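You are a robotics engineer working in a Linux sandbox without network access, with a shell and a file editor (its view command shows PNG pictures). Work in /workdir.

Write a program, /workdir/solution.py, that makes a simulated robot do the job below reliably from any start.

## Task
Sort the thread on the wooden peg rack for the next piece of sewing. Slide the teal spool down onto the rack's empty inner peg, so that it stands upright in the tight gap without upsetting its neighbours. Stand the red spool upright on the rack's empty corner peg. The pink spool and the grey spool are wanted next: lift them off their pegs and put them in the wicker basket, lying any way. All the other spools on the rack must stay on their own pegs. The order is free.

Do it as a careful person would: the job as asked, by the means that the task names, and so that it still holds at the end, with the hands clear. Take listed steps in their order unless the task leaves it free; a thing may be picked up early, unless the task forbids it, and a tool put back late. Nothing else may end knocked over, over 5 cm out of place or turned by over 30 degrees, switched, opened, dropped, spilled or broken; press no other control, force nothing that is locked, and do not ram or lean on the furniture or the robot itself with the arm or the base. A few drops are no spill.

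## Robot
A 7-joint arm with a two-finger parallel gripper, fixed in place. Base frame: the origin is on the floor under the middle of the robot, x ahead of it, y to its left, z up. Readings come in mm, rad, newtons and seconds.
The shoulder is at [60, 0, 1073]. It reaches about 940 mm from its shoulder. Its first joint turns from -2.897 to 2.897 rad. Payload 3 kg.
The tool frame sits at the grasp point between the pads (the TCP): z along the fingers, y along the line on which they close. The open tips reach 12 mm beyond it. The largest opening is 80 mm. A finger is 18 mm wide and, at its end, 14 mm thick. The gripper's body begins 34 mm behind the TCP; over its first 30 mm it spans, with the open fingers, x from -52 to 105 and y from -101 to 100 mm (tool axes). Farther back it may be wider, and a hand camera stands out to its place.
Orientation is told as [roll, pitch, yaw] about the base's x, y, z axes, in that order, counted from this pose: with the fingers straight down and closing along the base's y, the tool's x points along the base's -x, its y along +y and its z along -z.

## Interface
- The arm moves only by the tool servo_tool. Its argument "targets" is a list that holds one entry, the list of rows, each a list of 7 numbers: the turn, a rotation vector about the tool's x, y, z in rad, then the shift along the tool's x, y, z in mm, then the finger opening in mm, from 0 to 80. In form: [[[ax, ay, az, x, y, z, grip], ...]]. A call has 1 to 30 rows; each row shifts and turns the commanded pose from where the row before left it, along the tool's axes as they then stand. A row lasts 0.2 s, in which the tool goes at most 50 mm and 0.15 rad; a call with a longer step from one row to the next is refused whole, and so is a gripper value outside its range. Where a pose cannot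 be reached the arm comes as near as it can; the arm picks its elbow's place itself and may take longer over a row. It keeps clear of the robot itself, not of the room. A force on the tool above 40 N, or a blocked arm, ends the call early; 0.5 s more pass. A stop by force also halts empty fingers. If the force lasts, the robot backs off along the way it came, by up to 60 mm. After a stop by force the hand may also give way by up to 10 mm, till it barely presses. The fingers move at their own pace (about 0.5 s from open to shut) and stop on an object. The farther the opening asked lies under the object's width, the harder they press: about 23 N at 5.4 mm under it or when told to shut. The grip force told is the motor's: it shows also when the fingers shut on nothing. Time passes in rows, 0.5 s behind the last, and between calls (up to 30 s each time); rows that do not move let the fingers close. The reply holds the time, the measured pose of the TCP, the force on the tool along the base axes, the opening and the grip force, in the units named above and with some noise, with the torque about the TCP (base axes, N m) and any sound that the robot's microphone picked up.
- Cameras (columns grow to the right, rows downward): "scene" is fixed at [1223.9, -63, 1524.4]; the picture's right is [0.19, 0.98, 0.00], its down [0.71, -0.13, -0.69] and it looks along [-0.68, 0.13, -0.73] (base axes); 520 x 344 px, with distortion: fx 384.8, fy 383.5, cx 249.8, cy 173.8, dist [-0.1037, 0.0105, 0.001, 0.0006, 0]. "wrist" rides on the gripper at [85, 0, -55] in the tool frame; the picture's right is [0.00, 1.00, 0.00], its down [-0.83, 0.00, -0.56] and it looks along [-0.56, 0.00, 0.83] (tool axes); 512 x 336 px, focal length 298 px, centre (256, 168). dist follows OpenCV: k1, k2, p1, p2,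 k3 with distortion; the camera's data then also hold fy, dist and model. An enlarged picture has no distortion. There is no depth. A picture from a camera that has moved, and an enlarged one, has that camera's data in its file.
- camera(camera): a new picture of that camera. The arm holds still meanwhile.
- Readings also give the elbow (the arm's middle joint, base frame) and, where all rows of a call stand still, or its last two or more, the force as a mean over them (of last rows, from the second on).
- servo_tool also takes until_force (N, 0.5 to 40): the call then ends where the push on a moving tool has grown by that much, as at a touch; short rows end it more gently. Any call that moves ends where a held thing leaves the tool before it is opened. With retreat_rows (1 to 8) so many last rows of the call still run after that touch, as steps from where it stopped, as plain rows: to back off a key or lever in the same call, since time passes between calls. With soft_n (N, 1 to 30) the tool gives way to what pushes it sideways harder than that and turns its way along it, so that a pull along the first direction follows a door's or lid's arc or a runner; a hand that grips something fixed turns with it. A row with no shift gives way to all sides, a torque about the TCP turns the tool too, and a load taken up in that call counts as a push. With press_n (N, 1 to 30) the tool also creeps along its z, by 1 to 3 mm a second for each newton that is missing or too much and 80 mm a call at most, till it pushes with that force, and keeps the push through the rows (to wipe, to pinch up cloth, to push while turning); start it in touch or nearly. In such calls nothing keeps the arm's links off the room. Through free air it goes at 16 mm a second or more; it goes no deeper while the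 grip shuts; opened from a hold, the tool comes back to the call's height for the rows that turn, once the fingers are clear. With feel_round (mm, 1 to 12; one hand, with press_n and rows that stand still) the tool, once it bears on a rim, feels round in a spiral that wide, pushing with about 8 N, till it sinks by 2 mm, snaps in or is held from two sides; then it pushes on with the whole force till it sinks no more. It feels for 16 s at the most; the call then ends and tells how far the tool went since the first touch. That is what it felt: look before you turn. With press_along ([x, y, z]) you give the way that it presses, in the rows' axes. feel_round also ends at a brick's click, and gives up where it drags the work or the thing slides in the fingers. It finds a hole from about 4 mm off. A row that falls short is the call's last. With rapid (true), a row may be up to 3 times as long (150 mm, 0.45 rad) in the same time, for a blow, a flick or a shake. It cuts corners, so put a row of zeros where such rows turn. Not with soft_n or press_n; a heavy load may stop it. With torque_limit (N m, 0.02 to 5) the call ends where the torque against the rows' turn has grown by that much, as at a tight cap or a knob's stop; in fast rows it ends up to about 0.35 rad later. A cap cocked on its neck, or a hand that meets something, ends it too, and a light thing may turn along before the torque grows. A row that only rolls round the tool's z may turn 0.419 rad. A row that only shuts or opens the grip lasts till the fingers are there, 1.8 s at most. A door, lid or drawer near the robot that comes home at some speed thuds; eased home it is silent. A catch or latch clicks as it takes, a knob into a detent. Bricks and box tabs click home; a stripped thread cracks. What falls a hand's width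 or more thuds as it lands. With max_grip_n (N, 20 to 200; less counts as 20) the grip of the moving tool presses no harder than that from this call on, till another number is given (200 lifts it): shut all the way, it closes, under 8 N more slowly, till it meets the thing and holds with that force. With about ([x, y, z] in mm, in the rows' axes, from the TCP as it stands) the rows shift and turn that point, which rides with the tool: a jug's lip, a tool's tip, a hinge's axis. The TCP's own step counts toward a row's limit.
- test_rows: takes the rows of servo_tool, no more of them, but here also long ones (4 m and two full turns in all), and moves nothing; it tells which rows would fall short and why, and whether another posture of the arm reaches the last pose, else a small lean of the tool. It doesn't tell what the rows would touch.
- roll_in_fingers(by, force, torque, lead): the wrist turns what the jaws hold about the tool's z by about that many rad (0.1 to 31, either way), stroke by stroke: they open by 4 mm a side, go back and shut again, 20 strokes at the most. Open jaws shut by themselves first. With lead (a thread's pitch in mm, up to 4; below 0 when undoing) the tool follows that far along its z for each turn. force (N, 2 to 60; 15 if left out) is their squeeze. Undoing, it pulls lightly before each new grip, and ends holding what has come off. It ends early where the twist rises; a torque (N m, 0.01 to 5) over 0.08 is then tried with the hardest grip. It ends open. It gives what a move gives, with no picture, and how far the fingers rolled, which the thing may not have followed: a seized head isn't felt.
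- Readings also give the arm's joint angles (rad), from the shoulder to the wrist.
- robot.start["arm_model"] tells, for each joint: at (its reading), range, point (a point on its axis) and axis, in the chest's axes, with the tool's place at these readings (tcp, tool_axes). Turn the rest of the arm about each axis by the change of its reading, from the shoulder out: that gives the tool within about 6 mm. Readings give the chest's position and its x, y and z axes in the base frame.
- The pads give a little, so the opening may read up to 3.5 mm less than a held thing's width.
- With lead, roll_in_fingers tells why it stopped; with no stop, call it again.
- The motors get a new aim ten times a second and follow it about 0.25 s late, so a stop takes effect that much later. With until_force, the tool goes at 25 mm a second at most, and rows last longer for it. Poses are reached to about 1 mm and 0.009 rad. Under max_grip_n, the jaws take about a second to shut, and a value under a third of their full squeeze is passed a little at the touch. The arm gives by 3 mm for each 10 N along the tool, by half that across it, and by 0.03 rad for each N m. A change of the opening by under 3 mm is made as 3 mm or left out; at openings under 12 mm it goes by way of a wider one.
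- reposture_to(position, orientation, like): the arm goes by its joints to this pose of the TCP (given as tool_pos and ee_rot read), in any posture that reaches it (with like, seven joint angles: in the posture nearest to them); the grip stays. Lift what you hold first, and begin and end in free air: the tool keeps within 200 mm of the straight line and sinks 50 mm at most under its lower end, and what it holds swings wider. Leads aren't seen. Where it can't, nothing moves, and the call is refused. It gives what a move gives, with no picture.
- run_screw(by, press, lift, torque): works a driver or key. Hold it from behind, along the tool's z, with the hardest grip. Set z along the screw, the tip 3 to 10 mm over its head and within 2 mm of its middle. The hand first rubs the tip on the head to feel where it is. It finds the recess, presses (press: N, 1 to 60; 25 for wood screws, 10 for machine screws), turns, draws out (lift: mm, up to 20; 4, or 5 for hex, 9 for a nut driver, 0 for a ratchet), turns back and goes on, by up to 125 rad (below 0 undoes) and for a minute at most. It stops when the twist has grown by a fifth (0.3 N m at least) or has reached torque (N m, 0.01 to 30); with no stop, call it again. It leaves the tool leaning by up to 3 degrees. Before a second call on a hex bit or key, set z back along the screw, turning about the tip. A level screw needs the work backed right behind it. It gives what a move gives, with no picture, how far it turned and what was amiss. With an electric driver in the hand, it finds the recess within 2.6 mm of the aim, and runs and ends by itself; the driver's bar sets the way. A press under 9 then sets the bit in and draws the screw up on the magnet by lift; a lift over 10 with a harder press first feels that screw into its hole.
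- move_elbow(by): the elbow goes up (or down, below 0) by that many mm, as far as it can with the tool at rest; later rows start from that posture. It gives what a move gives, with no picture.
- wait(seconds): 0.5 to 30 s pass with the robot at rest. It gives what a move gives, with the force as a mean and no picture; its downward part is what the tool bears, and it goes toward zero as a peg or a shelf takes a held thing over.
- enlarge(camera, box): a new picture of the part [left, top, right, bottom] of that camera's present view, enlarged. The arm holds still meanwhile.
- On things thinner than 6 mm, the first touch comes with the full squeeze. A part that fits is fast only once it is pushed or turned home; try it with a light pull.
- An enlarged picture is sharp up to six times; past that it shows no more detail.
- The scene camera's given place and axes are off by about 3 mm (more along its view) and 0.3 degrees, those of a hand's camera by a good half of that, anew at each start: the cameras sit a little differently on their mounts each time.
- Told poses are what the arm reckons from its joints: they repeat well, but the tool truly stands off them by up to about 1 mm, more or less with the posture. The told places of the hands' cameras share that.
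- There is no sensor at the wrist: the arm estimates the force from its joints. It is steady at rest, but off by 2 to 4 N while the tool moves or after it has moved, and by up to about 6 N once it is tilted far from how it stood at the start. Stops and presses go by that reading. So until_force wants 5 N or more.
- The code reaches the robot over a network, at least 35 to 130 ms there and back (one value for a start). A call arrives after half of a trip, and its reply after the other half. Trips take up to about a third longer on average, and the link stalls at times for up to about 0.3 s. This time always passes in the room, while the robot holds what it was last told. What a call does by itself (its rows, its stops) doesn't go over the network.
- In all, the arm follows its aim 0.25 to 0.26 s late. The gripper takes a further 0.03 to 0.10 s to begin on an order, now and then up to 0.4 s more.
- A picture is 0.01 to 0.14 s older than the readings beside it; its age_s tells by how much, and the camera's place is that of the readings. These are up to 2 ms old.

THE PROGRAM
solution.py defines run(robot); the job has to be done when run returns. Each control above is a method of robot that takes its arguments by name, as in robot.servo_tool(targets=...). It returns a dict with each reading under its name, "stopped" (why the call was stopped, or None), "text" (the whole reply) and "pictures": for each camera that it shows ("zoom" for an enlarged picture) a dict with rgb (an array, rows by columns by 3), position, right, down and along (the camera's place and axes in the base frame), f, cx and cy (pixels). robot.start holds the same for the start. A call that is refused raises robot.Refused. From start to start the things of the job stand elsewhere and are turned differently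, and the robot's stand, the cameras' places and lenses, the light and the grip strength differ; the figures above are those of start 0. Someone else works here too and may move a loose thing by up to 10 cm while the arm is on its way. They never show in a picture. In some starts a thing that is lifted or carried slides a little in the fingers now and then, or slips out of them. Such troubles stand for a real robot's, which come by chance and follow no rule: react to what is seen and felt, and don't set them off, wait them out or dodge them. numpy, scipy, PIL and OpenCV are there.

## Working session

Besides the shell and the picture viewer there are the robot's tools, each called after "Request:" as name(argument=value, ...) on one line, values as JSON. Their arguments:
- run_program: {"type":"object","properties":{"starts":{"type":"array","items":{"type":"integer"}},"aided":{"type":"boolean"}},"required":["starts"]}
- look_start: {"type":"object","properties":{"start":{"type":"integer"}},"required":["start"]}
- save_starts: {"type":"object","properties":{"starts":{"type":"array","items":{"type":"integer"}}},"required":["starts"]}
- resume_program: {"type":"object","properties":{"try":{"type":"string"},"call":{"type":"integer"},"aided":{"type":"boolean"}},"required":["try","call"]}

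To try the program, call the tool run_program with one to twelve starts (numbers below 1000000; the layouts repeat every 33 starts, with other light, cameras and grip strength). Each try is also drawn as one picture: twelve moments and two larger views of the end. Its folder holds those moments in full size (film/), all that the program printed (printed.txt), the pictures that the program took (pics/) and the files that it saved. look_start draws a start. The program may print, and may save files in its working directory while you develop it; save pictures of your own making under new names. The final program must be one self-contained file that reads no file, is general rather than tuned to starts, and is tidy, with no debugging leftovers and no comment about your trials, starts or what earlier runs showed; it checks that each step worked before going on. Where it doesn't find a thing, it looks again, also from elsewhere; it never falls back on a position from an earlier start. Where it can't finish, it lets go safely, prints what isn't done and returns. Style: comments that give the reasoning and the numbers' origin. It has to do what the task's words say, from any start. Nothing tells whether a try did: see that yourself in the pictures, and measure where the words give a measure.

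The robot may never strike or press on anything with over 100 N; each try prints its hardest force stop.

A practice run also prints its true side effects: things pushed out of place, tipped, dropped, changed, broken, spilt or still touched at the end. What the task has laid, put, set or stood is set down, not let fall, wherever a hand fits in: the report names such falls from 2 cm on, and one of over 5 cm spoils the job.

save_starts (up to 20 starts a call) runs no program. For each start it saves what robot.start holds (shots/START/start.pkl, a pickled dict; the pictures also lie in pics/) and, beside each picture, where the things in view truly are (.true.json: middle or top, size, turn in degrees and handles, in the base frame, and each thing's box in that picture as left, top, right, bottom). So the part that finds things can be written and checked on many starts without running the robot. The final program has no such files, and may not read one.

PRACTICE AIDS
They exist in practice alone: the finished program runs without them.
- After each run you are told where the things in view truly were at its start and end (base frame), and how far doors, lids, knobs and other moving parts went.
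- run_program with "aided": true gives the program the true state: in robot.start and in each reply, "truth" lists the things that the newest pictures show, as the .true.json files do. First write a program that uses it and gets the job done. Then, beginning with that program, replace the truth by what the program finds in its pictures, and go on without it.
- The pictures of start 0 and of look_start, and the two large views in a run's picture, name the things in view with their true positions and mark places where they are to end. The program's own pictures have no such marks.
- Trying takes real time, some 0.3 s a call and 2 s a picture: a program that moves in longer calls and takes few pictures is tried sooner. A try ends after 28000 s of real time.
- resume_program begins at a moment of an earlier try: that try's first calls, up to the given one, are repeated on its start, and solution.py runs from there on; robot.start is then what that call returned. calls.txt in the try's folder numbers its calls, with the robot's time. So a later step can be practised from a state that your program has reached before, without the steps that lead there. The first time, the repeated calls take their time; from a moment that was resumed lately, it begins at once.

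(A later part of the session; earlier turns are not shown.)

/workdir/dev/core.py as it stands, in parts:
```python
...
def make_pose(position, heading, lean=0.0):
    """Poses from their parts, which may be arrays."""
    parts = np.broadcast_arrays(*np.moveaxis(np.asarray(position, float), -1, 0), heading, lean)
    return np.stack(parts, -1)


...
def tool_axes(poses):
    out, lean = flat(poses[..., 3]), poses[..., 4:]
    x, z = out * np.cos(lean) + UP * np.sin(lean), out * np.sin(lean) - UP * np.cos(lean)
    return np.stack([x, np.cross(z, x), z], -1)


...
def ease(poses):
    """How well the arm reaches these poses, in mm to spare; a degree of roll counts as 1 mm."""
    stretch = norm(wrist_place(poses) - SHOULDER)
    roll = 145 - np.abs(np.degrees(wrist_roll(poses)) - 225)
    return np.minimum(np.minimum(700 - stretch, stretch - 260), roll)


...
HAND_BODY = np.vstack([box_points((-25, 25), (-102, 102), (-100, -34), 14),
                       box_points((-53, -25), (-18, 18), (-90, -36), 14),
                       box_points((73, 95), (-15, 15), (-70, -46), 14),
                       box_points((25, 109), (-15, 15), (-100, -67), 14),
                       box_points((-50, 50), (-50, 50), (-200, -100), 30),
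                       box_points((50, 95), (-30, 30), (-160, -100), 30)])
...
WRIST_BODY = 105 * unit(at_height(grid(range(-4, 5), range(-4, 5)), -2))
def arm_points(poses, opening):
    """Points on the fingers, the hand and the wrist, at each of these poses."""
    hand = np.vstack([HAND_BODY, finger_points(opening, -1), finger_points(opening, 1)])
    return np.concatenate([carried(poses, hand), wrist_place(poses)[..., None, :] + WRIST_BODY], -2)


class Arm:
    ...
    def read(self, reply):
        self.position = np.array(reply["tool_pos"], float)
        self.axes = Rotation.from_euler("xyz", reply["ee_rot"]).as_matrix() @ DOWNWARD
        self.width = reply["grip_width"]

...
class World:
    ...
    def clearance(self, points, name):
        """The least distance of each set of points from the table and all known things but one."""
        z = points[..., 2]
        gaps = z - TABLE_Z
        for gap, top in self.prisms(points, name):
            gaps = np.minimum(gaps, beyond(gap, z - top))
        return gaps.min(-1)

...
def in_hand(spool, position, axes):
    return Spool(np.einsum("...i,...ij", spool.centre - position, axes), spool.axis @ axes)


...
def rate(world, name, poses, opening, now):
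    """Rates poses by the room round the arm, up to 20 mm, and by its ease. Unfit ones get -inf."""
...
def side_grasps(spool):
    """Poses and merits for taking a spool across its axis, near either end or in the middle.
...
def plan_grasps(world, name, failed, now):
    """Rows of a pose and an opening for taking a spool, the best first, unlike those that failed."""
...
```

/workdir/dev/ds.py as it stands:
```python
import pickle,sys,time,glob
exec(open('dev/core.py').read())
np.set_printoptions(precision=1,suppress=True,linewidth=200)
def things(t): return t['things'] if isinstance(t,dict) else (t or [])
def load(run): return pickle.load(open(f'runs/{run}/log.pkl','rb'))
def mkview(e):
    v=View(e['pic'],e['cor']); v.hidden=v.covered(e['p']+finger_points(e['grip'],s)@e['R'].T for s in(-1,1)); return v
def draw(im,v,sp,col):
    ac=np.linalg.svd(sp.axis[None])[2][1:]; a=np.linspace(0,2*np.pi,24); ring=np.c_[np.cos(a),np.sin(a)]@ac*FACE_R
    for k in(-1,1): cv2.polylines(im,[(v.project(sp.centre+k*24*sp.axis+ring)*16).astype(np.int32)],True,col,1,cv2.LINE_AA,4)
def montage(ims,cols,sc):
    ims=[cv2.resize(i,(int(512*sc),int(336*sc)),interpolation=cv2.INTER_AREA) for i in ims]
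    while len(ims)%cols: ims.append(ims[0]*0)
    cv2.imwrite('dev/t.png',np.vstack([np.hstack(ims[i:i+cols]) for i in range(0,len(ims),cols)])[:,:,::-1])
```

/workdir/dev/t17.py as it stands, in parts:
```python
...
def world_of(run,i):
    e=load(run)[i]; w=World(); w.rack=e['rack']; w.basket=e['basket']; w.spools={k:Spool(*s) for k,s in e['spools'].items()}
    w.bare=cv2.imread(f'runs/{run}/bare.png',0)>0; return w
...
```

```bash
cd /workdir; grep -vE '^\s+#[0-9]+ (mv|PIC)|^    fit|print_on_end' runs/015_start3/notes.txt | cut -c1-190 | sed -n 1,140p
```

```text
calibrate [409.79, 540.06, 0.0] -> ([-0.32, 0.29, 0.83, -0.0, -0.0, 0.0], [410.24, 540.42, 0.0]) 
colours {0: [64, 36, 49], 1: [29, 18, 38], 2: [60, 30, 12], 4: [29, 19, 14], 5: [40, 40, 42], 7: [13, 19, 37], 8: [14, 26, 14], 9: [54, 44, 9], 10: [12, 10, 9], 11: [65, 65, 65]} {0: 'pink',
fit_basket [16.34, 485.7, 0.0] -> [20.59, 480.02, -0.01] 
fit_basket [22.34, 485.94, 0.0] -> [22.52, 481.84, -0.0] 
spot_spools red [173.6300048828125, 158.6199951171875, 149.72000122070312] -> ((0.70, S([367.1 429.9 769.3] [-0.022, -0.052, 0.998])), (0.20, S([427.9 416.8 771.5] [-0.01, -0.018, 1.0])), (0
inspect red S([367.1 429.9 769.3] [-0.022, -0.052, 0.998]) -> S([365.4 425.3 774. ] [0.0, 0.0, 1.0]) 
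locate red -> True 
spot_spools teal [173.6300048828125, 158.6199951171875, 149.72000122070312] -> ((0.72, S([429.3 418.6 769.8] [-0.029, -0.037, 0.999])), (0.11, S([107.8 460.2 758.6] [0.086, 0.355, 0.931])), 
inspect teal S([429.3 418.6 769.8] [-0.029, -0.037, 0.999]) -> S([426.7 414.3 774. ] [0.0, 0.0, 1.0]) 
locate teal -> True 
recheck teal -> None 
recheck teal -> None 
pick teal -> None 
read_hand teal S([ 0.5  0.  19.3] [-0.002, 0.0, -1.0]) -> S([ 1.2 -0.8 19.7] [-0.01, 0.008, -1.0]) 
carry teal 68.00 -> None 
refit_rack [410.24, 540.42, 0.0] -> [409.62, 540.53, 0.01] 
put_on_peg teal -> None 
fit_basket [22.85, 482.63, 0.0] -> [20.71, 480.21, -0.01] 
inspect teal S([430.2 516.7 787.7] [0.001, -0.012, 1.0]) -> S([430.4 516.7 788. ] [0.0, 0.0, 1.0]) 
locate teal -> True 
sort teal -> True 3.3s
inspect red S([365.4 425.3 774. ] [0.0, 0.0, 1.0]) -> S([365.4 425.4 774. ] [0.0, 0.0, 1.0]) 
locate red -> True 
recheck red -> None 
recheck red -> None 
pick red -> None 
read_hand red S([ 0.1 -0.  19.4] [-0.0, -0.0, -1.0]) -> S([ 0.5 -1.2 19.9] [-0.004, -0.004, -1.0]) 
carry red 68.00 -> None 
refit_rack [410.46, 540.35, 0.0] -> [410.64, 540.98, 0.0] 
put_on_peg red -> None 
fit_basket [20.37, 482.71, 0.0] -> [20.66, 479.99, -0.01] 
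inspect red S([310.6 563.7 787.4] [-0.004, 0.005, 1.0]) -> S([311.7 563.6 788. ] [0.0, 0.0, 1.0]) 
locate red -> True 
sort red -> True 2.4s
inspect pink S([310.5 517.  788. ] [0.0, 0.0, 1.0]) -> S([310.8 517.3 788. ] [0.0, 0.0, 1.0]) 
locate pink -> True 
recheck pink -> None 
recheck pink -> None 
pick pink -> None 
carry SETBACK the pink spool slipped out of the fingers
fit_basket [20.69, 483.93, 0.0] -> [21.66, 480.26, -0.01] 
spot_spools pink [173.6300048828125, 158.6199951171875, 149.72000122070312] -> ((0.68, S([236.1 539.8 762.2] [0.999, -0.042, -0.001]))) 
inspect pink S([260.  503.5 774. ] [0.0, 0.0, 1.0]) -> S([236.4 541.  762.2] [-0.999, 0.035, 0.009]) 1.5s
locate pink -> True 1.5s
recheck pink -> None 
recheck pink -> None 
pick pink -> None 4.4s
carry SETBACK the pink spool slipped out of the fingers
fit_basket [20.42, 481.94, 0.0] -> [21.65, 480.17, -0.01] 
spot_spools pink [173.6300048828125, 158.6199951171875, 149.72000122070312] -> ((0.60, S([244.2 471.  758.7] [-0.956, 0.223, 0.188])), (0.14, S([108.2 550.1 785.3] [-0.32, 0.176, 0.931]))) 
inspect pink S([234.2 524.5 774. ] [0.0, 0.0, 1.0]) -> S([244.5 469.5 762. ] [-0.958, 0.288, -0.014]) 1.5s
locate pink -> True 1.5s
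recheck pink -> None 
recheck pink -> None 
pick pink -> None 3.8s
read_hand pink S([ 0.5 -0.   5.9] [-1.0, 0.0, 0.017]) -> S([ 1.1 -0.4  6.1] [-1.0, -0.01, -0.011]) 
carry pink 20.00 -> None 
lower pink -> None 
fit_basket [22.88, 479.54, 0.0] -> [21.74, 480.39, -0.0] 
spot_spools pink [173.6300048828125, 158.6199951171875, 149.72000122070312] -> ((0.64, S([274.2 443.  752.7] [0.808, 0.551, 0.209]))) 
inspect pink S([271.  436.2 762.7] [-0.772, -0.635, 0.028]) -> S([272.1 435.9 762.1] [-0.758, -0.652, 0.005]) 
locate pink -> True 
recheck pink -> None 
recheck pink -> None 
pick pink -> None 3.6s
read_hand pink S([15.7  0.   5.9] [1.0, -0.0, -0.003]) -> S([17.3 -1.1  5.7] [1.0, -0.02, 0.017]) 
carry pink 20.00 -> None 
lower pink -> None 
fit_basket [23.21, 484.16, 0.0] -> [21.38, 479.93, -0.01] 
spot_spools pink [173.6300048828125, 158.6199951171875, 149.72000122070312] -> ((0.70, S([285.5 434.1 761.2] [0.493, 0.87, 0.008]))) 
inspect pink S([285.5 433.4 762.4] [-0.483, -0.876, -0.015]) -> S([285.3 433.2 761.8] [-0.482, -0.876, 0.011]) 
locate pink -> True 
recheck pink -> None 
recheck pink -> None 
pick pink -> None 3.7s
read_hand pink S([16.7 -0.   5.2] [1.0, 0.0, -0.011]) -> S([17.2 -0.5  5.9] [1.0, -0.005, 0.013]) 
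carry pink 20.00 -> None 
lower pink -> None 
fit_basket [21.84, 483.17, 0.0] -> [21.42, 480.25, -0.01] 
spot_spools pink [173.6300048828125, 158.6199951171875, 149.72000122070312] -> ((0.73, S([285.9 435.4 761. ] [0.515, 0.857, 0.009]))) 
inspect pink S([286.1 434.9 762.5] [-0.496, -0.868, -0.02]) -> S([285.4 434.6 762.3] [-0.502, -0.865, 0.011]) 
locate pink -> True 
recheck pink -> None 
recheck pink -> None 
pick pink -> None 3.2s
carry SETBACK the pink spool slipped out of the fingers
fit_basket [23.52, 482.72, 0.0] -> [21.61, 480.56, -0.01] 
spot_spools pink [173.6300048828125, 158.6199951171875, 149.72000122070312] -> ((0.67, S([287.3 436.8 761.5] [0.518, 0.855, 0.01])), (0.12, S([179.1 416.7 799.8] [0.55, 0.043, 0.834]))) 
inspect pink S([285.9 435.6 774. ] [0.0, 0.0, 1.0]) -> S([286.8 436.2 761.9] [-0.509, -0.861, 0.011]) 1.7s
locate pink -> True 1.7s
recheck pink -> None 
recheck pink -> None 
pick pink -> None 3.5s
read_hand pink S([ 0.3 -0.   6.1] [1.0, -0.0, -0.011]) -> S([0.6 0.1 7.8] [1.0, -0.026, 0.014]) 
carry pink 20.00 -> None 
lower pink -> None 
fit_basket [18.27, 480.49, 0.0] -> [21.5, 479.77, -0.01] 
spot_spools pink [173.6300048828125, 158.6199951171875, 149.72000122070312] -> ((0.69, S([300.6 434.8 761.1] [0.506, 0.862, 0.013]))) 
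inspect pink S([300.  435.  762.5] [-0.481, -0.877, -0.021]) -> S([300.4 434.3 762.1] [-0.498, -0.867, 0.009]) 
locate pink -> True 
recheck pink -> None 
recheck pink -> None 
pick pink -> None 3.2s
read_hand pink S([-16.5  -0.    5.8] [1.0, 0.0, -0.012]) -> S([-16.6  -0.5   8. ] [0.998, -0.008, -0.058]) 
read_hand pink S([-16.6  -0.5   8. ] [0.998, -0.008, -0.058]) -> S([-19.1  -0.4  12.4] [0.99, -0.034, -0.137]) 
read_hand pink S([-19.1  -0.4  12.4] [0.99, -0.034, -0.137]) -> S([-19.4  -0.8  12.2] [0.99, 0.006, -0.144]) 
read_hand pink S([-19.4  -0.8  12.2] [0.99, 0.006, -0.144]) -> S([-20.   -1.   11.7] [0.99, 0.011, -0.143]) 
carry pink 20.00 -> None 3.7s
lower pink -> None 
fit_basket [19.95, 482.51, 0.0] -> [21.11, 480.62, -0.01] 
spot_spools pink [173.6300048828125, 158.6199951171875, 149.72000122070312] -> ((0.70, S([311.4 430.3 761.2] [0.491, 0.871, 0.016]))) 
inspect pink S([315.1 435.8 762.2] [-0.506, -0.862, -0.007]) -> S([310.7 430.1 761.7] [-0.483, -0.876, 0.005]) 
locate pink -> True 
recheck pink -> None 
recheck pink -> None 
pick pink -> None 3.1s
read_hand pink S([-16.2   0.    6.6] [1.0, 0.0, -0.005]) -> S([-19.1  -0.5  11.9] [0.991, -0.005, -0.132]) 
read_hand pink S([-19.1  -0.5  11.9] [0.991, -0.005, -0.132]) -> S([-19.1  -0.4  12.1] [0.991, -0.005, -0.132]) 
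carry pink 20.00 -> None 1.9s
lower pink -> None 
fit_basket [17.32, 480.74, 0.0] -> [20.72, 480.48, -0.01] 
spot_spools pink [173.6300048828125, 158.6199951171875, 149.72000122070312] -> ((0.72, S([312.9 430.8 760.8] [0.513, 0.859, 0.011]))) 
inspect pink S([314.9 435.  762.1] [-0.498, -0.867, 0.006]) -> S([312.5 430.1 762.2] [-0.505, -0.863, 0.005]) 
locate pink -> True 
recheck pink -> None 
recheck pink -> None 
pick pink -> None 3.4s
read_hand pink S([-15.1  -0.    6.6] [1.0, 0.0, -0.008]) -> S([-17.8   0.1  11.8] [0.994, -0.023, -0.107]) 
read_hand pink S([-17.8   0.1  11.8] [0.994, -0.023, -0.107]) -> S([-18.2  -0.2  12.1] [0.994, -0.02, -0.104]) 
carry pink 20.00 -> None 1.9s
lower pink -> None 
fit_basket [17.52, 482.82, 0.0] -> [21.46, 479.98, -0.01] 
spot_spools pink [173.6300048828125, 158.6199951171875, 149.72000122070312] -> ((0.72, S([313.3 431.4 761.6] [0.493, 0.87, 0.003]))) 
inspect pink S([315.6 435.2 762.1] [-0.479, -0.878, -0.002]) -> S([313.1 430.9 762. ] [-0.484, -0.875, 0.003]) 
locate pink -> True 
  #394 test would fall short: row 4 (row 4: joint 6 at its end (1 is at the shoulder); short by 3.0 mm and 0.0 rad; another posture of the arm reaches the last po
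recheck pink -> None 
recheck pink -> None 
pick pink -> None 3.4s
  #403 test would fall short: row 1 (row 1: the arm can't take that pose from this posture; short by 8.0 mm and 0.0 rad; another posture of the arm reaches the la
```

View /workdir/runs/015_start3/film.png

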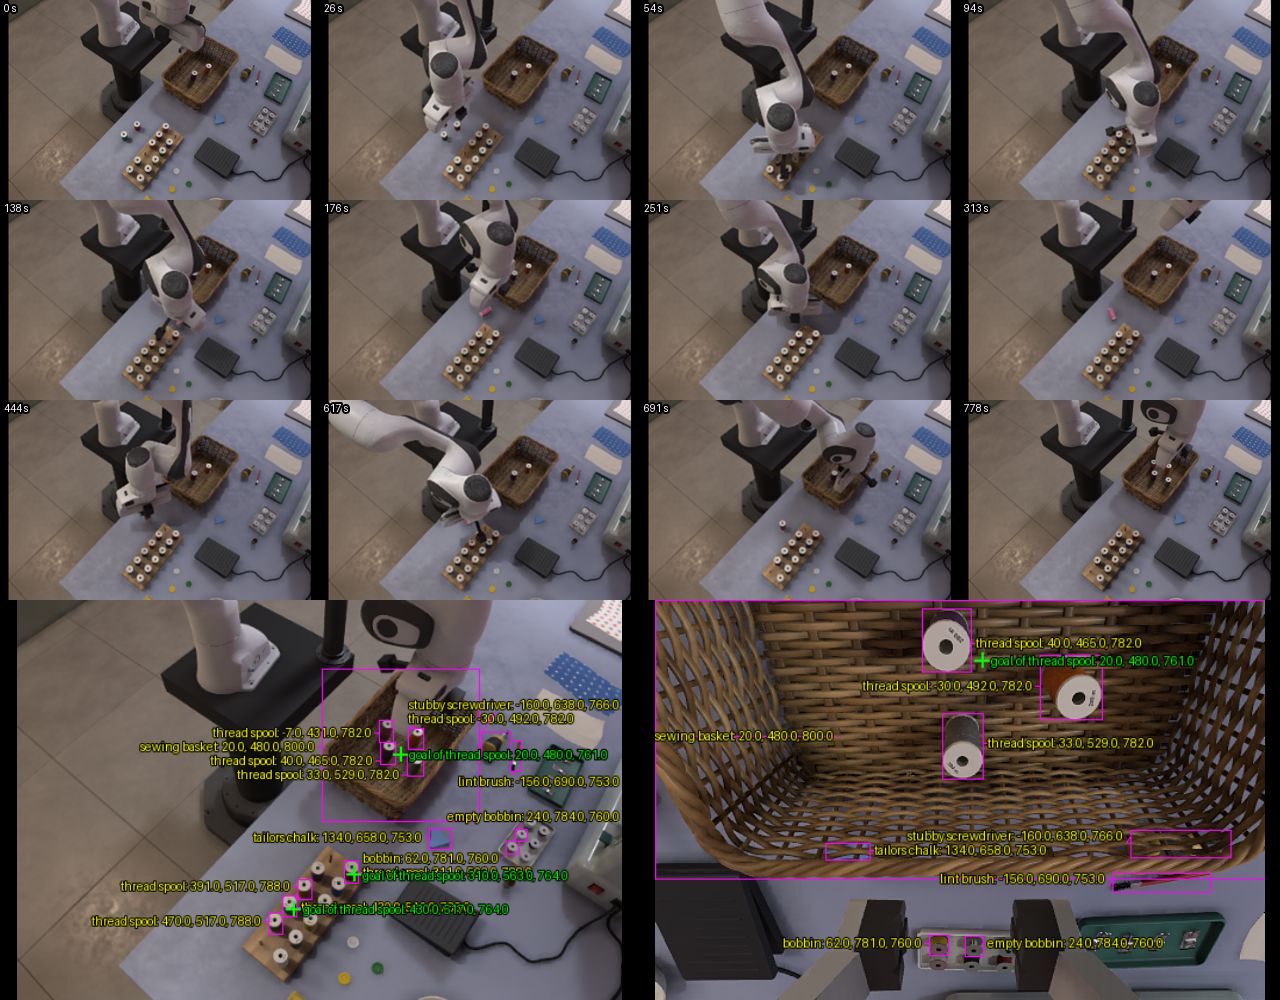

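```bash
cd /workdir && cat dev/t17.py; grep -vE '^\s+#[0-9]+ (mv|PIC)|^    fit|print_on_end' runs/015_start3/notes.txt | cut -c1-220 | sed -n 140,185p; grep -n 'PIC' runs/015_start3/notes.txt | grep recheck | sed -n 9,14p
```

```text
exec(open('dev/ds.py').read())
def world_of(run,i):
    e=load(run)[i]; w=World(); w.rack=e['rack']; w.basket=e['basket']; w.spools={k:Spool(*s) for k,s in e['spools'].items()}
    w.bare=cv2.imread(f'runs/{run}/bare.png',0)>0; return w
if __name__=='__main__':
  for run in ('012_start3','012_start0'):
    w=world_of(run,14); now=make_pose([500,300,900],3.0)
    for lean in range(-30,50,10):
        L=np.radians(lean); R=tool_axes(make_pose([0,0,0],0.0,L))
        for short in (6,8):
            held=in_hand(Spool(np.array([0,0,-short*1.]),np.array([1.,0,0])),np.zeros(3),R)
            t=time.time(); p=plan_in_basket(w,'pink',held,now)
            print(run,lean,short,len(p),len(p) and (to_frame(w.basket,p[0]),np.degrees(p[0,4]),w.clearance(arm_points(p[:1],32),'pink')),'%.1fs'%(time.time()-t))
    held=Spool(np.array([0,0,9.]),np.array([0,1.,0])); p=plan_in_basket(w,'pink',held,now); print('ends',len(p),len(p) and (to_frame(w.basket,p[0]),np.degrees(p[0,4]),w.clearance(arm_points(p[:1],56),'pink')))
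  #403 test would fall short: row 1 (row 1: the arm can't take that pose from this posture; short by 8.0 mm and 0.0 rad; another posture of the arm reaches the la
  #404 test would fall short: row 1 (row 1: the arm can't take that pose from this posture; short by 8.0 mm and 0.0 rad; another posture of the arm reaches the la
  #405 test would fall short: row 1 (row 1: the arm can't take that pose from this posture; short by 8.0 mm and 0.0 rad; another posture of the arm reaches the la
  #406 test would fall short: row 1 (row 1: the arm can't take that pose from this posture; short by 8.0 mm and 0.0 rad; another posture of the arm reaches the la
  #407 test would fall short: row 1 (row 1: the arm can't take that pose from this posture; short by 8.0 mm and 0.0 rad; another posture of the arm reaches the la
  #408 test would fall short: row 1 (row 1: the arm can't take that pose from this posture; short by 8.0 mm and 0.0 rad; another posture of the arm reaches the la
  #409 test would fall short: row 1 (row 1: the arm can't take that pose from this posture; short by 8.0 mm and 0.0 rad; another posture of the arm reaches the la
  #410 test would fall short: row 1 (row 1: the arm can't take that pose from this posture; short by 8.0 mm and 0.0 rad; another posture of the arm reaches the la
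  #411 test would fall short: row 1 (row 1: the arm can't take that pose from this posture; short by 8.0 mm and 0.0 rad; another posture of the arm reaches the la
  #412 test would fall short: row 1 (row 1: the arm can't take that pose from this posture; short by 8.0 mm and 0.0 rad; another posture of the arm reaches the la
  #413 test would fall short: row 1 (row 1: the arm can't take that pose from this posture; short by 8.0 mm and 0.0 rad; another posture of the arm reaches the la
  #414 test would fall short: row 1 (row 1: the arm can't take that pose from this posture; short by 8.0 mm and 0.0 rad; another posture of the arm reaches the la
  #415 test would fall short: row 1 (row 1: the arm can't take that pose from this posture; short by 8.0 mm and 0.0 rad; another posture of the arm reaches the la
  #416 test would fall short: row 1 (row 1: the arm can't take that pose from this posture; short by 8.0 mm and 0.0 rad; another posture of the arm reaches the la
  #417 test would fall short: row 1 (row 1: the arm can't take that pose from this posture; short by 8.0 mm and 0.0 rad; another posture of the arm reaches the la
  #418 test would fall short: row 1 (row 1: the arm can't take that pose from this posture; short by 8.0 mm and 0.0 rad; another posture of the arm reaches the la
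  #419 test would fall short: row 1 (row 1: the arm can't take that pose from this posture; short by 8.0 mm and 0.0 rad; another posture of the arm reaches the la
  #420 test would fall short: row 1 (row 1: the arm can't take that pose from this posture; short by 8.0 mm and 0.0 rad; another posture of the arm reaches the la
  #421 test would fall short: row 1 (row 1: the arm can't take that pose from this posture; short by 8.0 mm and 0.0 rad; another posture of the arm reaches the la
  #422 test would fall short: row 1 (row 1: the arm can't take that pose from this posture; short by 8.0 mm and 0.0 rad; another posture of the arm reaches the la
  #423 test would fall short: row 1 (row 1: the arm can't take that pose from this posture; short by 8.0 mm and 0.0 rad; another posture of the arm reaches the la
  #424 test would fall short: row 1 (row 1: the arm can't take that pose from this posture; short by 8.0 mm and 0.0 rad; another posture of the arm reaches the la
  #425 test would fall short: row 1 (row 1: the arm can't take that pose from this posture; short by 8.0 mm and 0.0 rad; another posture of the arm reaches the la
  #426 test would fall short: row 1 (row 1: the arm can't take that pose from this posture; short by 8.0 mm and 0.0 rad; another posture of the arm reaches the la
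  #427 test would fall short: row 1 (row 1: the arm can't take that pose from this posture; short by 8.0 mm and 0.0 rad; another posture of the arm reaches the la
  #428 test would fall short: row 1 (row 1: the arm can't take that pose from this posture; short by 8.0 mm and 0.0 rad; another posture of the arm reaches the la
  #429 test would fall short: row 1 (row 1: the arm can't take that pose from this posture; short by 8.0 mm and 0.0 rad; another posture of the arm reaches the la
  #430 test would fall short: row 1 (row 1: the arm can't take that pose from this posture; short by 8.0 mm and 0.0 rad; another posture of the arm reaches the la
  #431 test would fall short: row 1 (row 1: the arm can't take that pose from this posture; short by 8.0 mm and 0.0 rad; another posture of the arm reaches the la
  #432 test would fall short: row 1 (row 1: the arm can't take that pose from this posture; short by 8.0 mm and 0.0 rad; another posture of the arm reaches the la
carry SETBACK the hand does not fit where the pink spool is to go
  #433 test would fall short: row 1 (row 1: the arm can't take that pose from this posture; short by 8.0 mm and 0.0 rad; another posture of the arm reaches the la
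  #434 test would fall short: row 1 (row 1: the arm can't take that pose from this posture; short by 8.0 mm and 0.0 rad; another posture of the arm reaches the la
  #435 test would fall short: row 1 (row 1: the arm can't take that pose from this posture; short by 8.0 mm and 0.0 rad; another posture of the arm reaches the la
  #436 test would fall short: row 1 (row 1: the arm can't take that pose from this posture; short by 8.0 mm and 0.0 rad; another posture of the arm reaches the la
  #437 test would fall short: row 1 (row 1: the arm can't take that pose from this posture; short by 8.0 mm and 0.0 rad; another posture of the arm reaches the la
  #438 test would fall short: row 1 (row 1: the arm can't take that pose from this posture; short by 8.0 mm and 0.0 rad; another posture of the arm reaches the la
  #439 test would fall short: row 1 (row 1: the arm can't take that pose from this posture; short by 8.0 mm and 0.0 rad; another posture of the arm reaches the la
  #440 test would fall short: row 1 (row 1: the arm can't take that pose from this posture; short by 8.0 mm and 0.0 rad; another posture of the arm reaches the la
  #441 test would fall short: row 1 (row 1: the arm can't take that pose from this posture; short by 8.0 mm and 0.0 rad; another posture of the arm reaches the la
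  #442 test would fall short: row 1 (row 1: the arm can't take that pose from this posture; short by 8.0 mm and 0.0 rad; another posture of the arm reaches the la
  #443 test would fall short: row 1 (row 1: the arm can't take that pose from this posture; short by 8.0 mm and 0.0 rad; another posture of the arm reaches the la
  #444 test would fall short: row 1 (row 1: the arm can't take that pose from this posture; short by 8.0 mm and 0.0 rad; another posture of the arm reaches the la
  #445 test would fall short: row 1 (row 1: the arm can't take that pose from this posture; short by 8.0 mm and 0.0 rad; another posture of the arm reaches the la
  #446 test would fall short: row 1 (row 1: the arm can't take that pose from this posture; short by 8.0 mm and 0.0 rad; another posture of the arm reaches the la
  #447 test would fall short: row 1 (row 1: the arm can't take that pose from this posture; short by 8.0 mm and 0.0 rad; another posture of the arm reaches the la
190:  #142 PIC 48 sort/move_spool/pick/recheck/look
194:  #144 PIC 49 sort/move_spool/pick/recheck/look
233:  #172 PIC 58 sort/move_spool/pick/recheck/look
237:  #174 PIC 59 sort/move_spool/pick/recheck/look
276:  #202 PIC 68 sort/move_spool/pick/recheck/look
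280:  #204 PIC 69 sort/move_spool/pick/recheck/look
```

```bash
cd /workdir && cat > dev/t19.py <<'EOF'
exec(open('dev/t17.py').read().split("if __name__")[0])
run=sys.argv[1]
for i in map(int,sys.argv[2:]):
    w=world_of(run,i); name=load(run)[i]['name']; sp=w.spools[name]; print(i,sp); now=make_pose([300,450,900],3.0)
    poses,merit=side_grasps(sp)
    held=in_hand(sp,poses[:,:3],tool_axes(poses)); ok=(merit>10)&(np.abs(held.axis[:,1])<0.1)
    pts=arm_points(poses[ok],32); n=len(WRIST_BODY)
    for p,m,a,b,c,e,r in zip(poses[ok],merit[ok],w.clearance(pts[:,:len(HAND_BODY)],name),w.clearance(pts[:,len(HAND_BODY):-n],name),w.clearance(pts[:,-n:],name),ease(poses[ok]),rate(w,name,poses[ok],32,now)):
        print('  ',p[:3],np.degrees(p[3:]),'merit %.0f hand %.0f fing %.1f wrist %.0f ease %.0f rate %.0f'%(m,a,b,c,e,r))
    g=plan_grasps(w,name,[],now); print(np.c_[g[:3,:3],np.degrees(g[:3,3:5]),g[:3,5]])
EOF
python3 dev/t19.py 015_start3 68; grep -n -A12 '#394' runs/015_start3/notes.txt | cut -c1-200; grep -n -A14 '#462' runs/015_start3/notes.txt | cut -c1-200
```

```text
68 Spool(centre=array([285.3, 433.2, 761.8]), axis=array([-0.5, -0.9,  0. ]))
   [277.6 419.2 767.9] [-118.8  -45. ] merit 26 hand -17 fing 3.1 wrist -3 ease 84 rate -inf
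   [277.6 419.2 767.9] [-118.8  -37.5] merit 25 hand -12 fing 2.9 wrist 24 ease 78 rate -inf
   [277.6 419.2 767.9] [-118.8  -30. ] merit 24 hand -11 fing 3.0 wrist 33 ease 78 rate -inf
   [277.6 419.2 767.9] [61.2 45. ] merit 26 hand -12 fing 3.1 wrist -3 ease 11 rate -inf
   [277.6 419.2 767.9] [61.2 52.5] merit 25 hand -11 fing 3.5 wrist -29 ease 11 rate -inf
   [277.6 419.2 767.9] [61.2 60. ] merit 24 hand -12 fing 4.1 wrist 54 ease 11 rate -inf
   [277.6 419.3 769.9] [-118.8  -45. ] merit 24 hand -15 fing 5.1 wrist -1 ease 83 rate -inf
   [277.6 419.3 769.9] [-118.8  -37.5] merit 23 hand -12 fing 4.9 wrist 26 ease 77 rate -inf
   [277.6 419.3 769.9] [-118.8  -30. ] merit 22 hand -11 fing 5.0 wrist 34 ease 77 rate -inf
   [277.6 419.3 769.9] [61.2 45. ] merit 24 hand -12 fing 5.1 wrist -1 ease 11 rate -inf
   [277.6 419.3 769.9] [61.2 52.5] merit 23 hand -11 fing 5.5 wrist -27 ease 11 rate -inf
   [277.6 419.3 769.9] [61.2 60. ] merit 22 hand -12 fing 6.1 wrist 56 ease 11 rate -inf
[[ 293.   447.3  767.6 -118.8    0.    50. ]
 [ 293.1  447.3  769.6 -118.8    0.    50. ]
 [ 285.3  433.3  767.8 -118.8    0.    50. ]]
549:  #394 test would fall short: row 4 (row 4: joint 6 at its end (1 is at the shoulder); short by 3.0 mm and 0.0 rad; another posture of the arm reaches the last po
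550-  #396 mv sort/move_spool/pick/travel/follow/send 582.4 [304.9, 417.7, 860.5] F [1.2, 3.1, 0.8] g 49.6 0.1 
551-  #397 PIC 132 sort/move_spool/pick/recheck/look
552-    fit (S([313.8 431.4 760.7] [-0.487, -0.873, -0.001]), 0.70)
553-recheck pink -> None 
554-  #398 mv sort/move_spool/pick/travel/follow/send 583.7 [306.5, 417.6, 794.0] F [1.3, 2.9, 1.2] g 49.6 0.0 
555-  #399 PIC 133 sort/move_spool/pick/recheck/look
556-    fit (S([314.4 432.1 761.2] [-0.48, -0.877, -0.009]), 0.42)
557-recheck pink -> None 
558-  #400 mv sort/move_spool/pick/shift/send 584.7 [306.5, 417.7, 794.1] F [1.4, 2.7, 1.0] g 49.6 0.1 
559-  #401 mv ort/move_spool/pick/feel_down/shift/send 586.6 [306.7, 418.6, 770.2] F [3.5, 1.6, 1.0] g 49.6 0.1 
560-  #402 mv sort/move_spool/pick/jaws/send 587.6 [306.6, 418.7, 770.3] F [3.3, 1.4, 1.3] g 21.7 22.5 
561-pick pink -> None 3.4s
622:  #462 test would fall short: row 1 (row 1: the arm can't take that pose from this posture; short by 8.0 mm and 0.0 rad; another posture of the arm reaches the la
623-carry SETBACK the hand does not fit where the pink spool is to go
624-  #463 mv sort/clear_off/feel_down/shift/send 595.9 [305.9, 418.5, 770.2] F [3.5, 2.4, 1.3] g 21.7 21.9 stopped in row 3: the force on the tool changed by as much as was aske
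625-  #464 mv sort/clear_off/let_go/jaws/send 596.9 [305.5, 417.4, 769.1] F [1.9, 2.2, 0.5] g 29.8 0.1 
626-  #465 mv sort/clear_off/let_go/shift/send 598.9 [305.8, 417.2, 828.8] F [2.5, 1.5, -0.4] g 29.8 0.1 
627-  #466 mv sort/clear_off/shift/send 601.7 [306.7, 418.5, 940.5] F [2.1, 2.5, -0.3] g 29.8 0.0 
628-  #467 mv w_basket/sight_basket/travel/follow/send 604.5 [22.6, 473.4, 1087.9] F [-1.2, -0.4, -3.3] g 29.8 0.1 
629-  #468 PIC 134 sort/follow_basket/sight_basket/look
630-fit_basket [24.19, 481.3, 0.0] -> [22.51, 479.97, -0.01] 
631-  #469 mv ollow_rack/sight_rack/travel/follow/send 607.7 [412.1, 437.2, 1006.6] F [1.2, 2.0, -0.9] g 29.8 0.0 
632-  #470 PIC 135 sort/follow_rack/sight_rack/look
633-  #472 mv ocate/inspect/look_at/travel/follow/send 610.3 [314.2, 415.1, 856.5] F [1.4, 0.5, -0.4] g 29.8 0.0 
634-  #473 PIC 136 sort/locate/inspect/look_at/look
635-spot_spools pink [173.6300048828125, 158.6199951171875, 149.72000122070312] -> ((0.72, S([313.3 430.8 761.1] [0.489, 0.872, 0.012]))) 
636-  #475 mv ocate/inspect/look_at/travel/follow/send 617.1 [328.4, 456.3, 844.7] F [1.1, 0.8, -1.1] g 29.8 0.1 
```

```bash
cd /workdir && python3 - <<'EOF'
import pickle,numpy as np
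np.set_printoptions(precision=2,suppress=True,linewidth=200)
s=pickle.load(open('shots/3/start.pkl','rb'))
m=s['arm_model']; print(m.keys() if isinstance(m,dict) else type(m))
print(str(m)[:1500])
M=pickle.load(open('runs/015_start3/moves.pkl','rb'))
print(M[0].keys())
k=[x for x in M[0] if 'joint' in x][0]
for x in M:
    if 575<x['t']<700 and abs(x['ee_rot'][0])+abs(x['ee_rot'][1])>0.5: print(x['t'],x['tool_pos'],x['ee_rot'],x[k],x['elbow'])
EOF
```

```text
dict_keys(['at', 'range', 'point', 'axis', 'slides', 'tcp', 'tool_axes'])
{'at': [1.26222, -0.33475, 0.0192, 2.41466, 0.00716, 1.06308, 1.27671], 'range': [[-2.86234, 2.86234], [-1.72788, 1.72788], [-2.86234, 2.86234], [0.10472, 3.03687], [-2.86234, 2.86234], [-0.57596, 3.12414], [-3.64774, 2.07694]], 'point': [[60.0, 0.0, 0.0], [60.0, 0.0, 0.0], [28.5, -98.9, 298.5], [50.6, -24.2, 325.6], [158.8, 335.4, 210.4], [158.8, 335.4, 210.4], [184.3, 419.4, 103.3]], 'axis': [[0.0, 0.0, 1.0], [-0.9528, 0.3037, 0.0], [-0.0998, -0.313, 0.9445], [-0.9581, 0.2864, -0.0063], [0.253, 0.8357, -0.4875], [-0.9571, 0.2897, -0.0001], [-0.0003, -0.0014, -1.0]], 'slides': [False, False, False, False, False, False, False], 'tcp': [184.3, 419.3, 3.3], 'tool_axes': [[-1.0, -0.0002, 0.0003], [-0.0002, 1.0, -0.0014], [-0.0003, -0.0014, -1.0]]}
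dict_keys(['stopped', 't', 'tool_pos', 'ee_rot', 'force', 'torque', 'grip_width', 'grip_force', 'joint angles', 'elbow', "joints allow a turn about the tool's z of", 'chest position', 'chest axes'])
582.4 [304.9, 417.7, 860.5] [0.004, -0.529, 1.065] [0.424, 0.33, 0.744, 2.677, 0.621, -0.393, -0.634] [182.9, 117.0, 1352.0]
583.7 [306.5, 417.6, 794.0] [0.003, -0.529, 1.063] [0.539, 0.576, 0.576, 2.618, 0.461, -0.569, -0.572] [233.9, 157.1, 1300.1]
584.7 [306.5, 417.7, 794.1] [0.003, -0.529, 1.063] [0.539, 0.576, 0.576, 2.618, 0.461, -0.569, -0.572] [233.9, 157.1, 1300.1]
586.6 [306.7, 418.6, 770.2] [0.003, -0.527, 1.063] [0.983, 0.579, 0.045, 2.611, -0.007, -0.576, -0.044] [190.9, 202.9, 1292.1]
587.6 [306.6, 418.7, 770.3] [0.003, -0.527, 1.063] [0.981, 0.579, 0.047, 2.611, -0.005, -0.576, -0.045] [190.9, 202.9, 1292.1]
595.9 [305.9, 418.5, 770.2] [0.003, -0.529, 1.063] [0.981, 0.581, 0.047, 2.613, -0.005, -0.579, -0.045] [190.9, 204.0, 1292.0]
596.9 [305.5, 417.4, 769.1] [0.007, -0.52, 1.061] [0.976, 0.578, 0.051, 2.613, -0.01, -0.569, -0.044] [191.9, 202.0, 1293.1]
598.9 [305.8, 417.2, 828.8] [0.007, -0.52, 1.061] [0.956, 0.36, 0.068, 2.691, -0.017, -0.429, -0.031] [164.0, 157.0, 1339.9]
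601.7 [306.7, 418.5, 940.5] [0.009, -0.52, 1.061] [0.281, -0.024, 0.918, 2.676, 0.857, -0.056, -0.726] [81.8, 75.0, 1390.0]
632.7 [304.8, 415.5, 857.8] [0.003, -0.522, 1.066] [-0.326, 0.609, 1.14, 2.487, -1.991, 0.346, 1.459] [281.9, 4.0, 1311.9]
633.9 [305.5, 417.4, 791.7] [0.003, -0.522, 1.068] [-0.222, 0.836, 1.007, 2.421, -2.227, 0.476, 1.555] [333.0, 10.0, 1252.2]
634.9 [306.9, 416.9, 792.3] [0.003, -0.52, 1.067] [-0.223, 0.833, 1.005, 2.419, -2.222, 0.473, 1.55] [331.9, 9.2, 1252.9]
636.9 [307.1, 416.9, 768.6] [0.003, -0.52, 1.067] [-0.197, 0.906, 0.965, 2.391, -2.292, 0.508, 1.571] [346.0, 12.0, 1231.1]
637.9 [306.6, 417.3, 768.3] [-0.002, -0.518, 1.07] [-0.194, 0.904, 0.965, 2.391, -2.288, 0.513, 1.571] [345.3, 12.9, 1231.0]
646.0 [336.3, 430.0, 829.3] [0.002, 0.925, -2.648] [0.11, 0.52, 0.925, 2.498, -2.339, 0.918, -0.644] [252.0, 86.9, 1323.1]
647.0 [340.0, 430.8, 829.7] [0.0, 1.041, -2.447] [0.082, 0.522, 0.89, 2.532, -2.677, 0.925, -0.552] [256.2, 81.0, 1321.1]
650.1 [340.2, 431.6, 790.8] [-0.001, 1.04, -2.449] [0.131, 0.661, 0.815, 2.499, -2.744, 1.018, -0.569] [288.9, 91.0, 1287.9]
651.1 [340.4, 431.5, 790.8] [-0.002, 1.04, -2.44] [0.129, 0.66, 0.813, 2.499, -2.754, 1.011, -0.567] [289.0, 89.9, 1288.0]
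653.1 [340.7, 431.0, 850.5] [-0.002, 1.04, -2.44] [0.049, 0.445, 0.932, 2.539, -2.648, 0.859, -0.543] [237.1, 75.0, 1337.0]
```

```bash
cd /workdir && python3 - <<'EOF'
import pickle,numpy as np,glob
M=pickle.load(open('runs/015_start3/moves.pkl','rb'))
for x in M:
    if 600<x['t']<690 : print(x['t'],x['tool_pos'],x['ee_rot'],x['joint angles'])
for f in sorted(glob.glob('runs/*/moves.pkl')):
    M=pickle.load(open(f,'rb')); 
    if not M: continue
    J=np.array([x['joint angles'] for x in M]); print(f[5:16],J.min(0).round(1),J.max(0).round(1))
EOF
```

```text
601.7 [306.7, 418.5, 940.5] [0.009, -0.52, 1.061] [0.281, -0.024, 0.918, 2.676, 0.857, -0.056, -0.726]
604.5 [22.6, 473.4, 1087.9] [0.002, 0.389, 1.574] [0.194, 0.119, 1.491, 1.963, -0.066, 1.557, 0.145]
607.7 [412.1, 437.2, 1006.6] [0.004, 0.007, 1.576] [-0.394, 0.513, 1.401, 2.066, -0.585, 1.07, -0.279]
610.3 [314.2, 415.1, 856.5] [0.002, 0.009, 1.574] [-0.168, 0.538, 1.127, 2.384, -0.819, 0.691, 0.016]
617.1 [328.4, 456.3, 844.7] [-0.002, -0.218, -2.077] [-0.134, 1.114, 1.311, 2.039, -1.1, 1.321, -2.48]
624.1 [299.2, 404.8, 940.3] [-0.004, -0.203, 1.06] [-0.855, 0.264, 1.827, 2.594, -0.548, 0.468, 0.37]
625.5 [299.4, 404.9, 845.0] [-0.004, -0.202, 1.065] [0.087, 0.318, 0.803, 2.557, -0.876, 0.243, 0.621]
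632.7 [304.8, 415.5, 857.8] [0.003, -0.522, 1.066] [-0.326, 0.609, 1.14, 2.487, -1.991, 0.346, 1.459]
633.9 [305.5, 417.4, 791.7] [0.003, -0.522, 1.068] [-0.222, 0.836, 1.007, 2.421, -2.227, 0.476, 1.555]
634.9 [306.9, 416.9, 792.3] [0.003, -0.52, 1.067] [-0.223, 0.833, 1.005, 2.419, -2.222, 0.473, 1.55]
636.9 [307.1, 416.9, 768.6] [0.003, -0.52, 1.067] [-0.197, 0.906, 0.965, 2.391, -2.292, 0.508, 1.571]
637.9 [306.6, 417.3, 768.3] [-0.002, -0.518, 1.07] [-0.194, 0.904, 0.965, 2.391, -2.288, 0.513, 1.571]
646.0 [336.3, 430.0, 829.3] [0.002, 0.925, -2.648] [0.11, 0.52, 0.925, 2.498, -2.339, 0.918, -0.644]
647.0 [340.0, 430.8, 829.7] [0.0, 1.041, -2.447] [0.082, 0.522, 0.89, 2.532, -2.677, 0.925, -0.552]
650.1 [340.2, 431.6, 790.8] [-0.001, 1.04, -2.449] [0.131, 0.661, 0.815, 2.499, -2.744, 1.018, -0.569]
651.1 [340.4, 431.5, 790.8] [-0.002, 1.04, -2.44] [0.129, 0.66, 0.813, 2.499, -2.754, 1.011, -0.567]
653.1 [340.7, 431.0, 850.5] [-0.002, 1.04, -2.44] [0.049, 0.445, 0.932, 2.539, -2.648, 0.859, -0.543]
656.7 [522.6, 529.7, 883.8] [0.004, 0.005, -2.431] [0.195, 0.916, 0.871, 1.522, -0.771, 1.066, -2.595]
659.5 [509.8, 517.8, 897.7] [0.006, 0.007, -2.431] [0.152, 0.852, 0.892, 1.609, -0.749, 1.047, -2.585]
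660.6 [510.5, 518.3, 831.1] [0.006, 0.007, -2.431] [0.199, 0.948, 0.813, 1.6, -0.813, 0.956, -2.557]
661.5 [510.1, 517.5, 831.2] [0.006, 0.007, -2.431] [0.197, 0.944, 0.813, 1.604, -0.813, 0.955, -2.555]
663.5 [509.9, 517.7, 805.9] [0.004, 0.007, -2.431] [0.218, 0.984, 0.784, 1.592, -0.838, 0.923, -2.545]
665.0 [510.0, 517.7, 805.8] [0.006, 0.007, -2.431] [0.218, 0.984, 0.784, 1.592, -0.838, 0.923, -2.545]
672.8 [352.9, 427.5, 860.1] [0.003, 0.007, -2.117] [-0.143, 0.59, 1.08, 2.285, -0.831, 0.73, -2.628]
679.4 [122.9, 483.6, 895.1] [0.005, 0.005, -1.86] [0.093, 0.515, 1.316, 2.393, -0.77, 0.763, -2.442]
683.8 [32.3, 528.6, 911.1] [0.0, 0.007, -1.571] [0.365, 0.614, 1.283, 2.243, -0.803, 0.873, -2.543]
013_start1/ [ 0.1 -0.2 -0.7  1.3 -0.1  0.4 -2.4] [0.9 1.  0.2 2.6 0.5 1.5 0.8]
013_start2/ [ 0.3 -0.5 -0.8  1.6 -0.4  0.5 -2.4] [ 1.   0.9 -0.   2.8  0.7  1.5  0.8]
014_start3/ [-2.  -0.9 -2.5  1.  -2.9 -0.5 -3.1] [2.3 1.2 0.8 2.6 2.8 2.1 2.1]
015_start3/ [-1.4 -0.7 -0.3  1.5 -2.8 -0.6 -3.5] [1.4 1.1 2.6 2.8 1.3 1.6 1.6]
015_start7/ [ 0.4 -0.4 -0.1  1.5 -0.6  0.4 -2.9] [1.4 0.8 0.7 2.7 0.2 1.6 1.2]
015_start8/ [ 0.5 -0.4 -1.1  1.4 -0.4  0.4 -3.2] [ 1.8  0.9 -0.1  2.6  0.7  1.6  0.8]
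```

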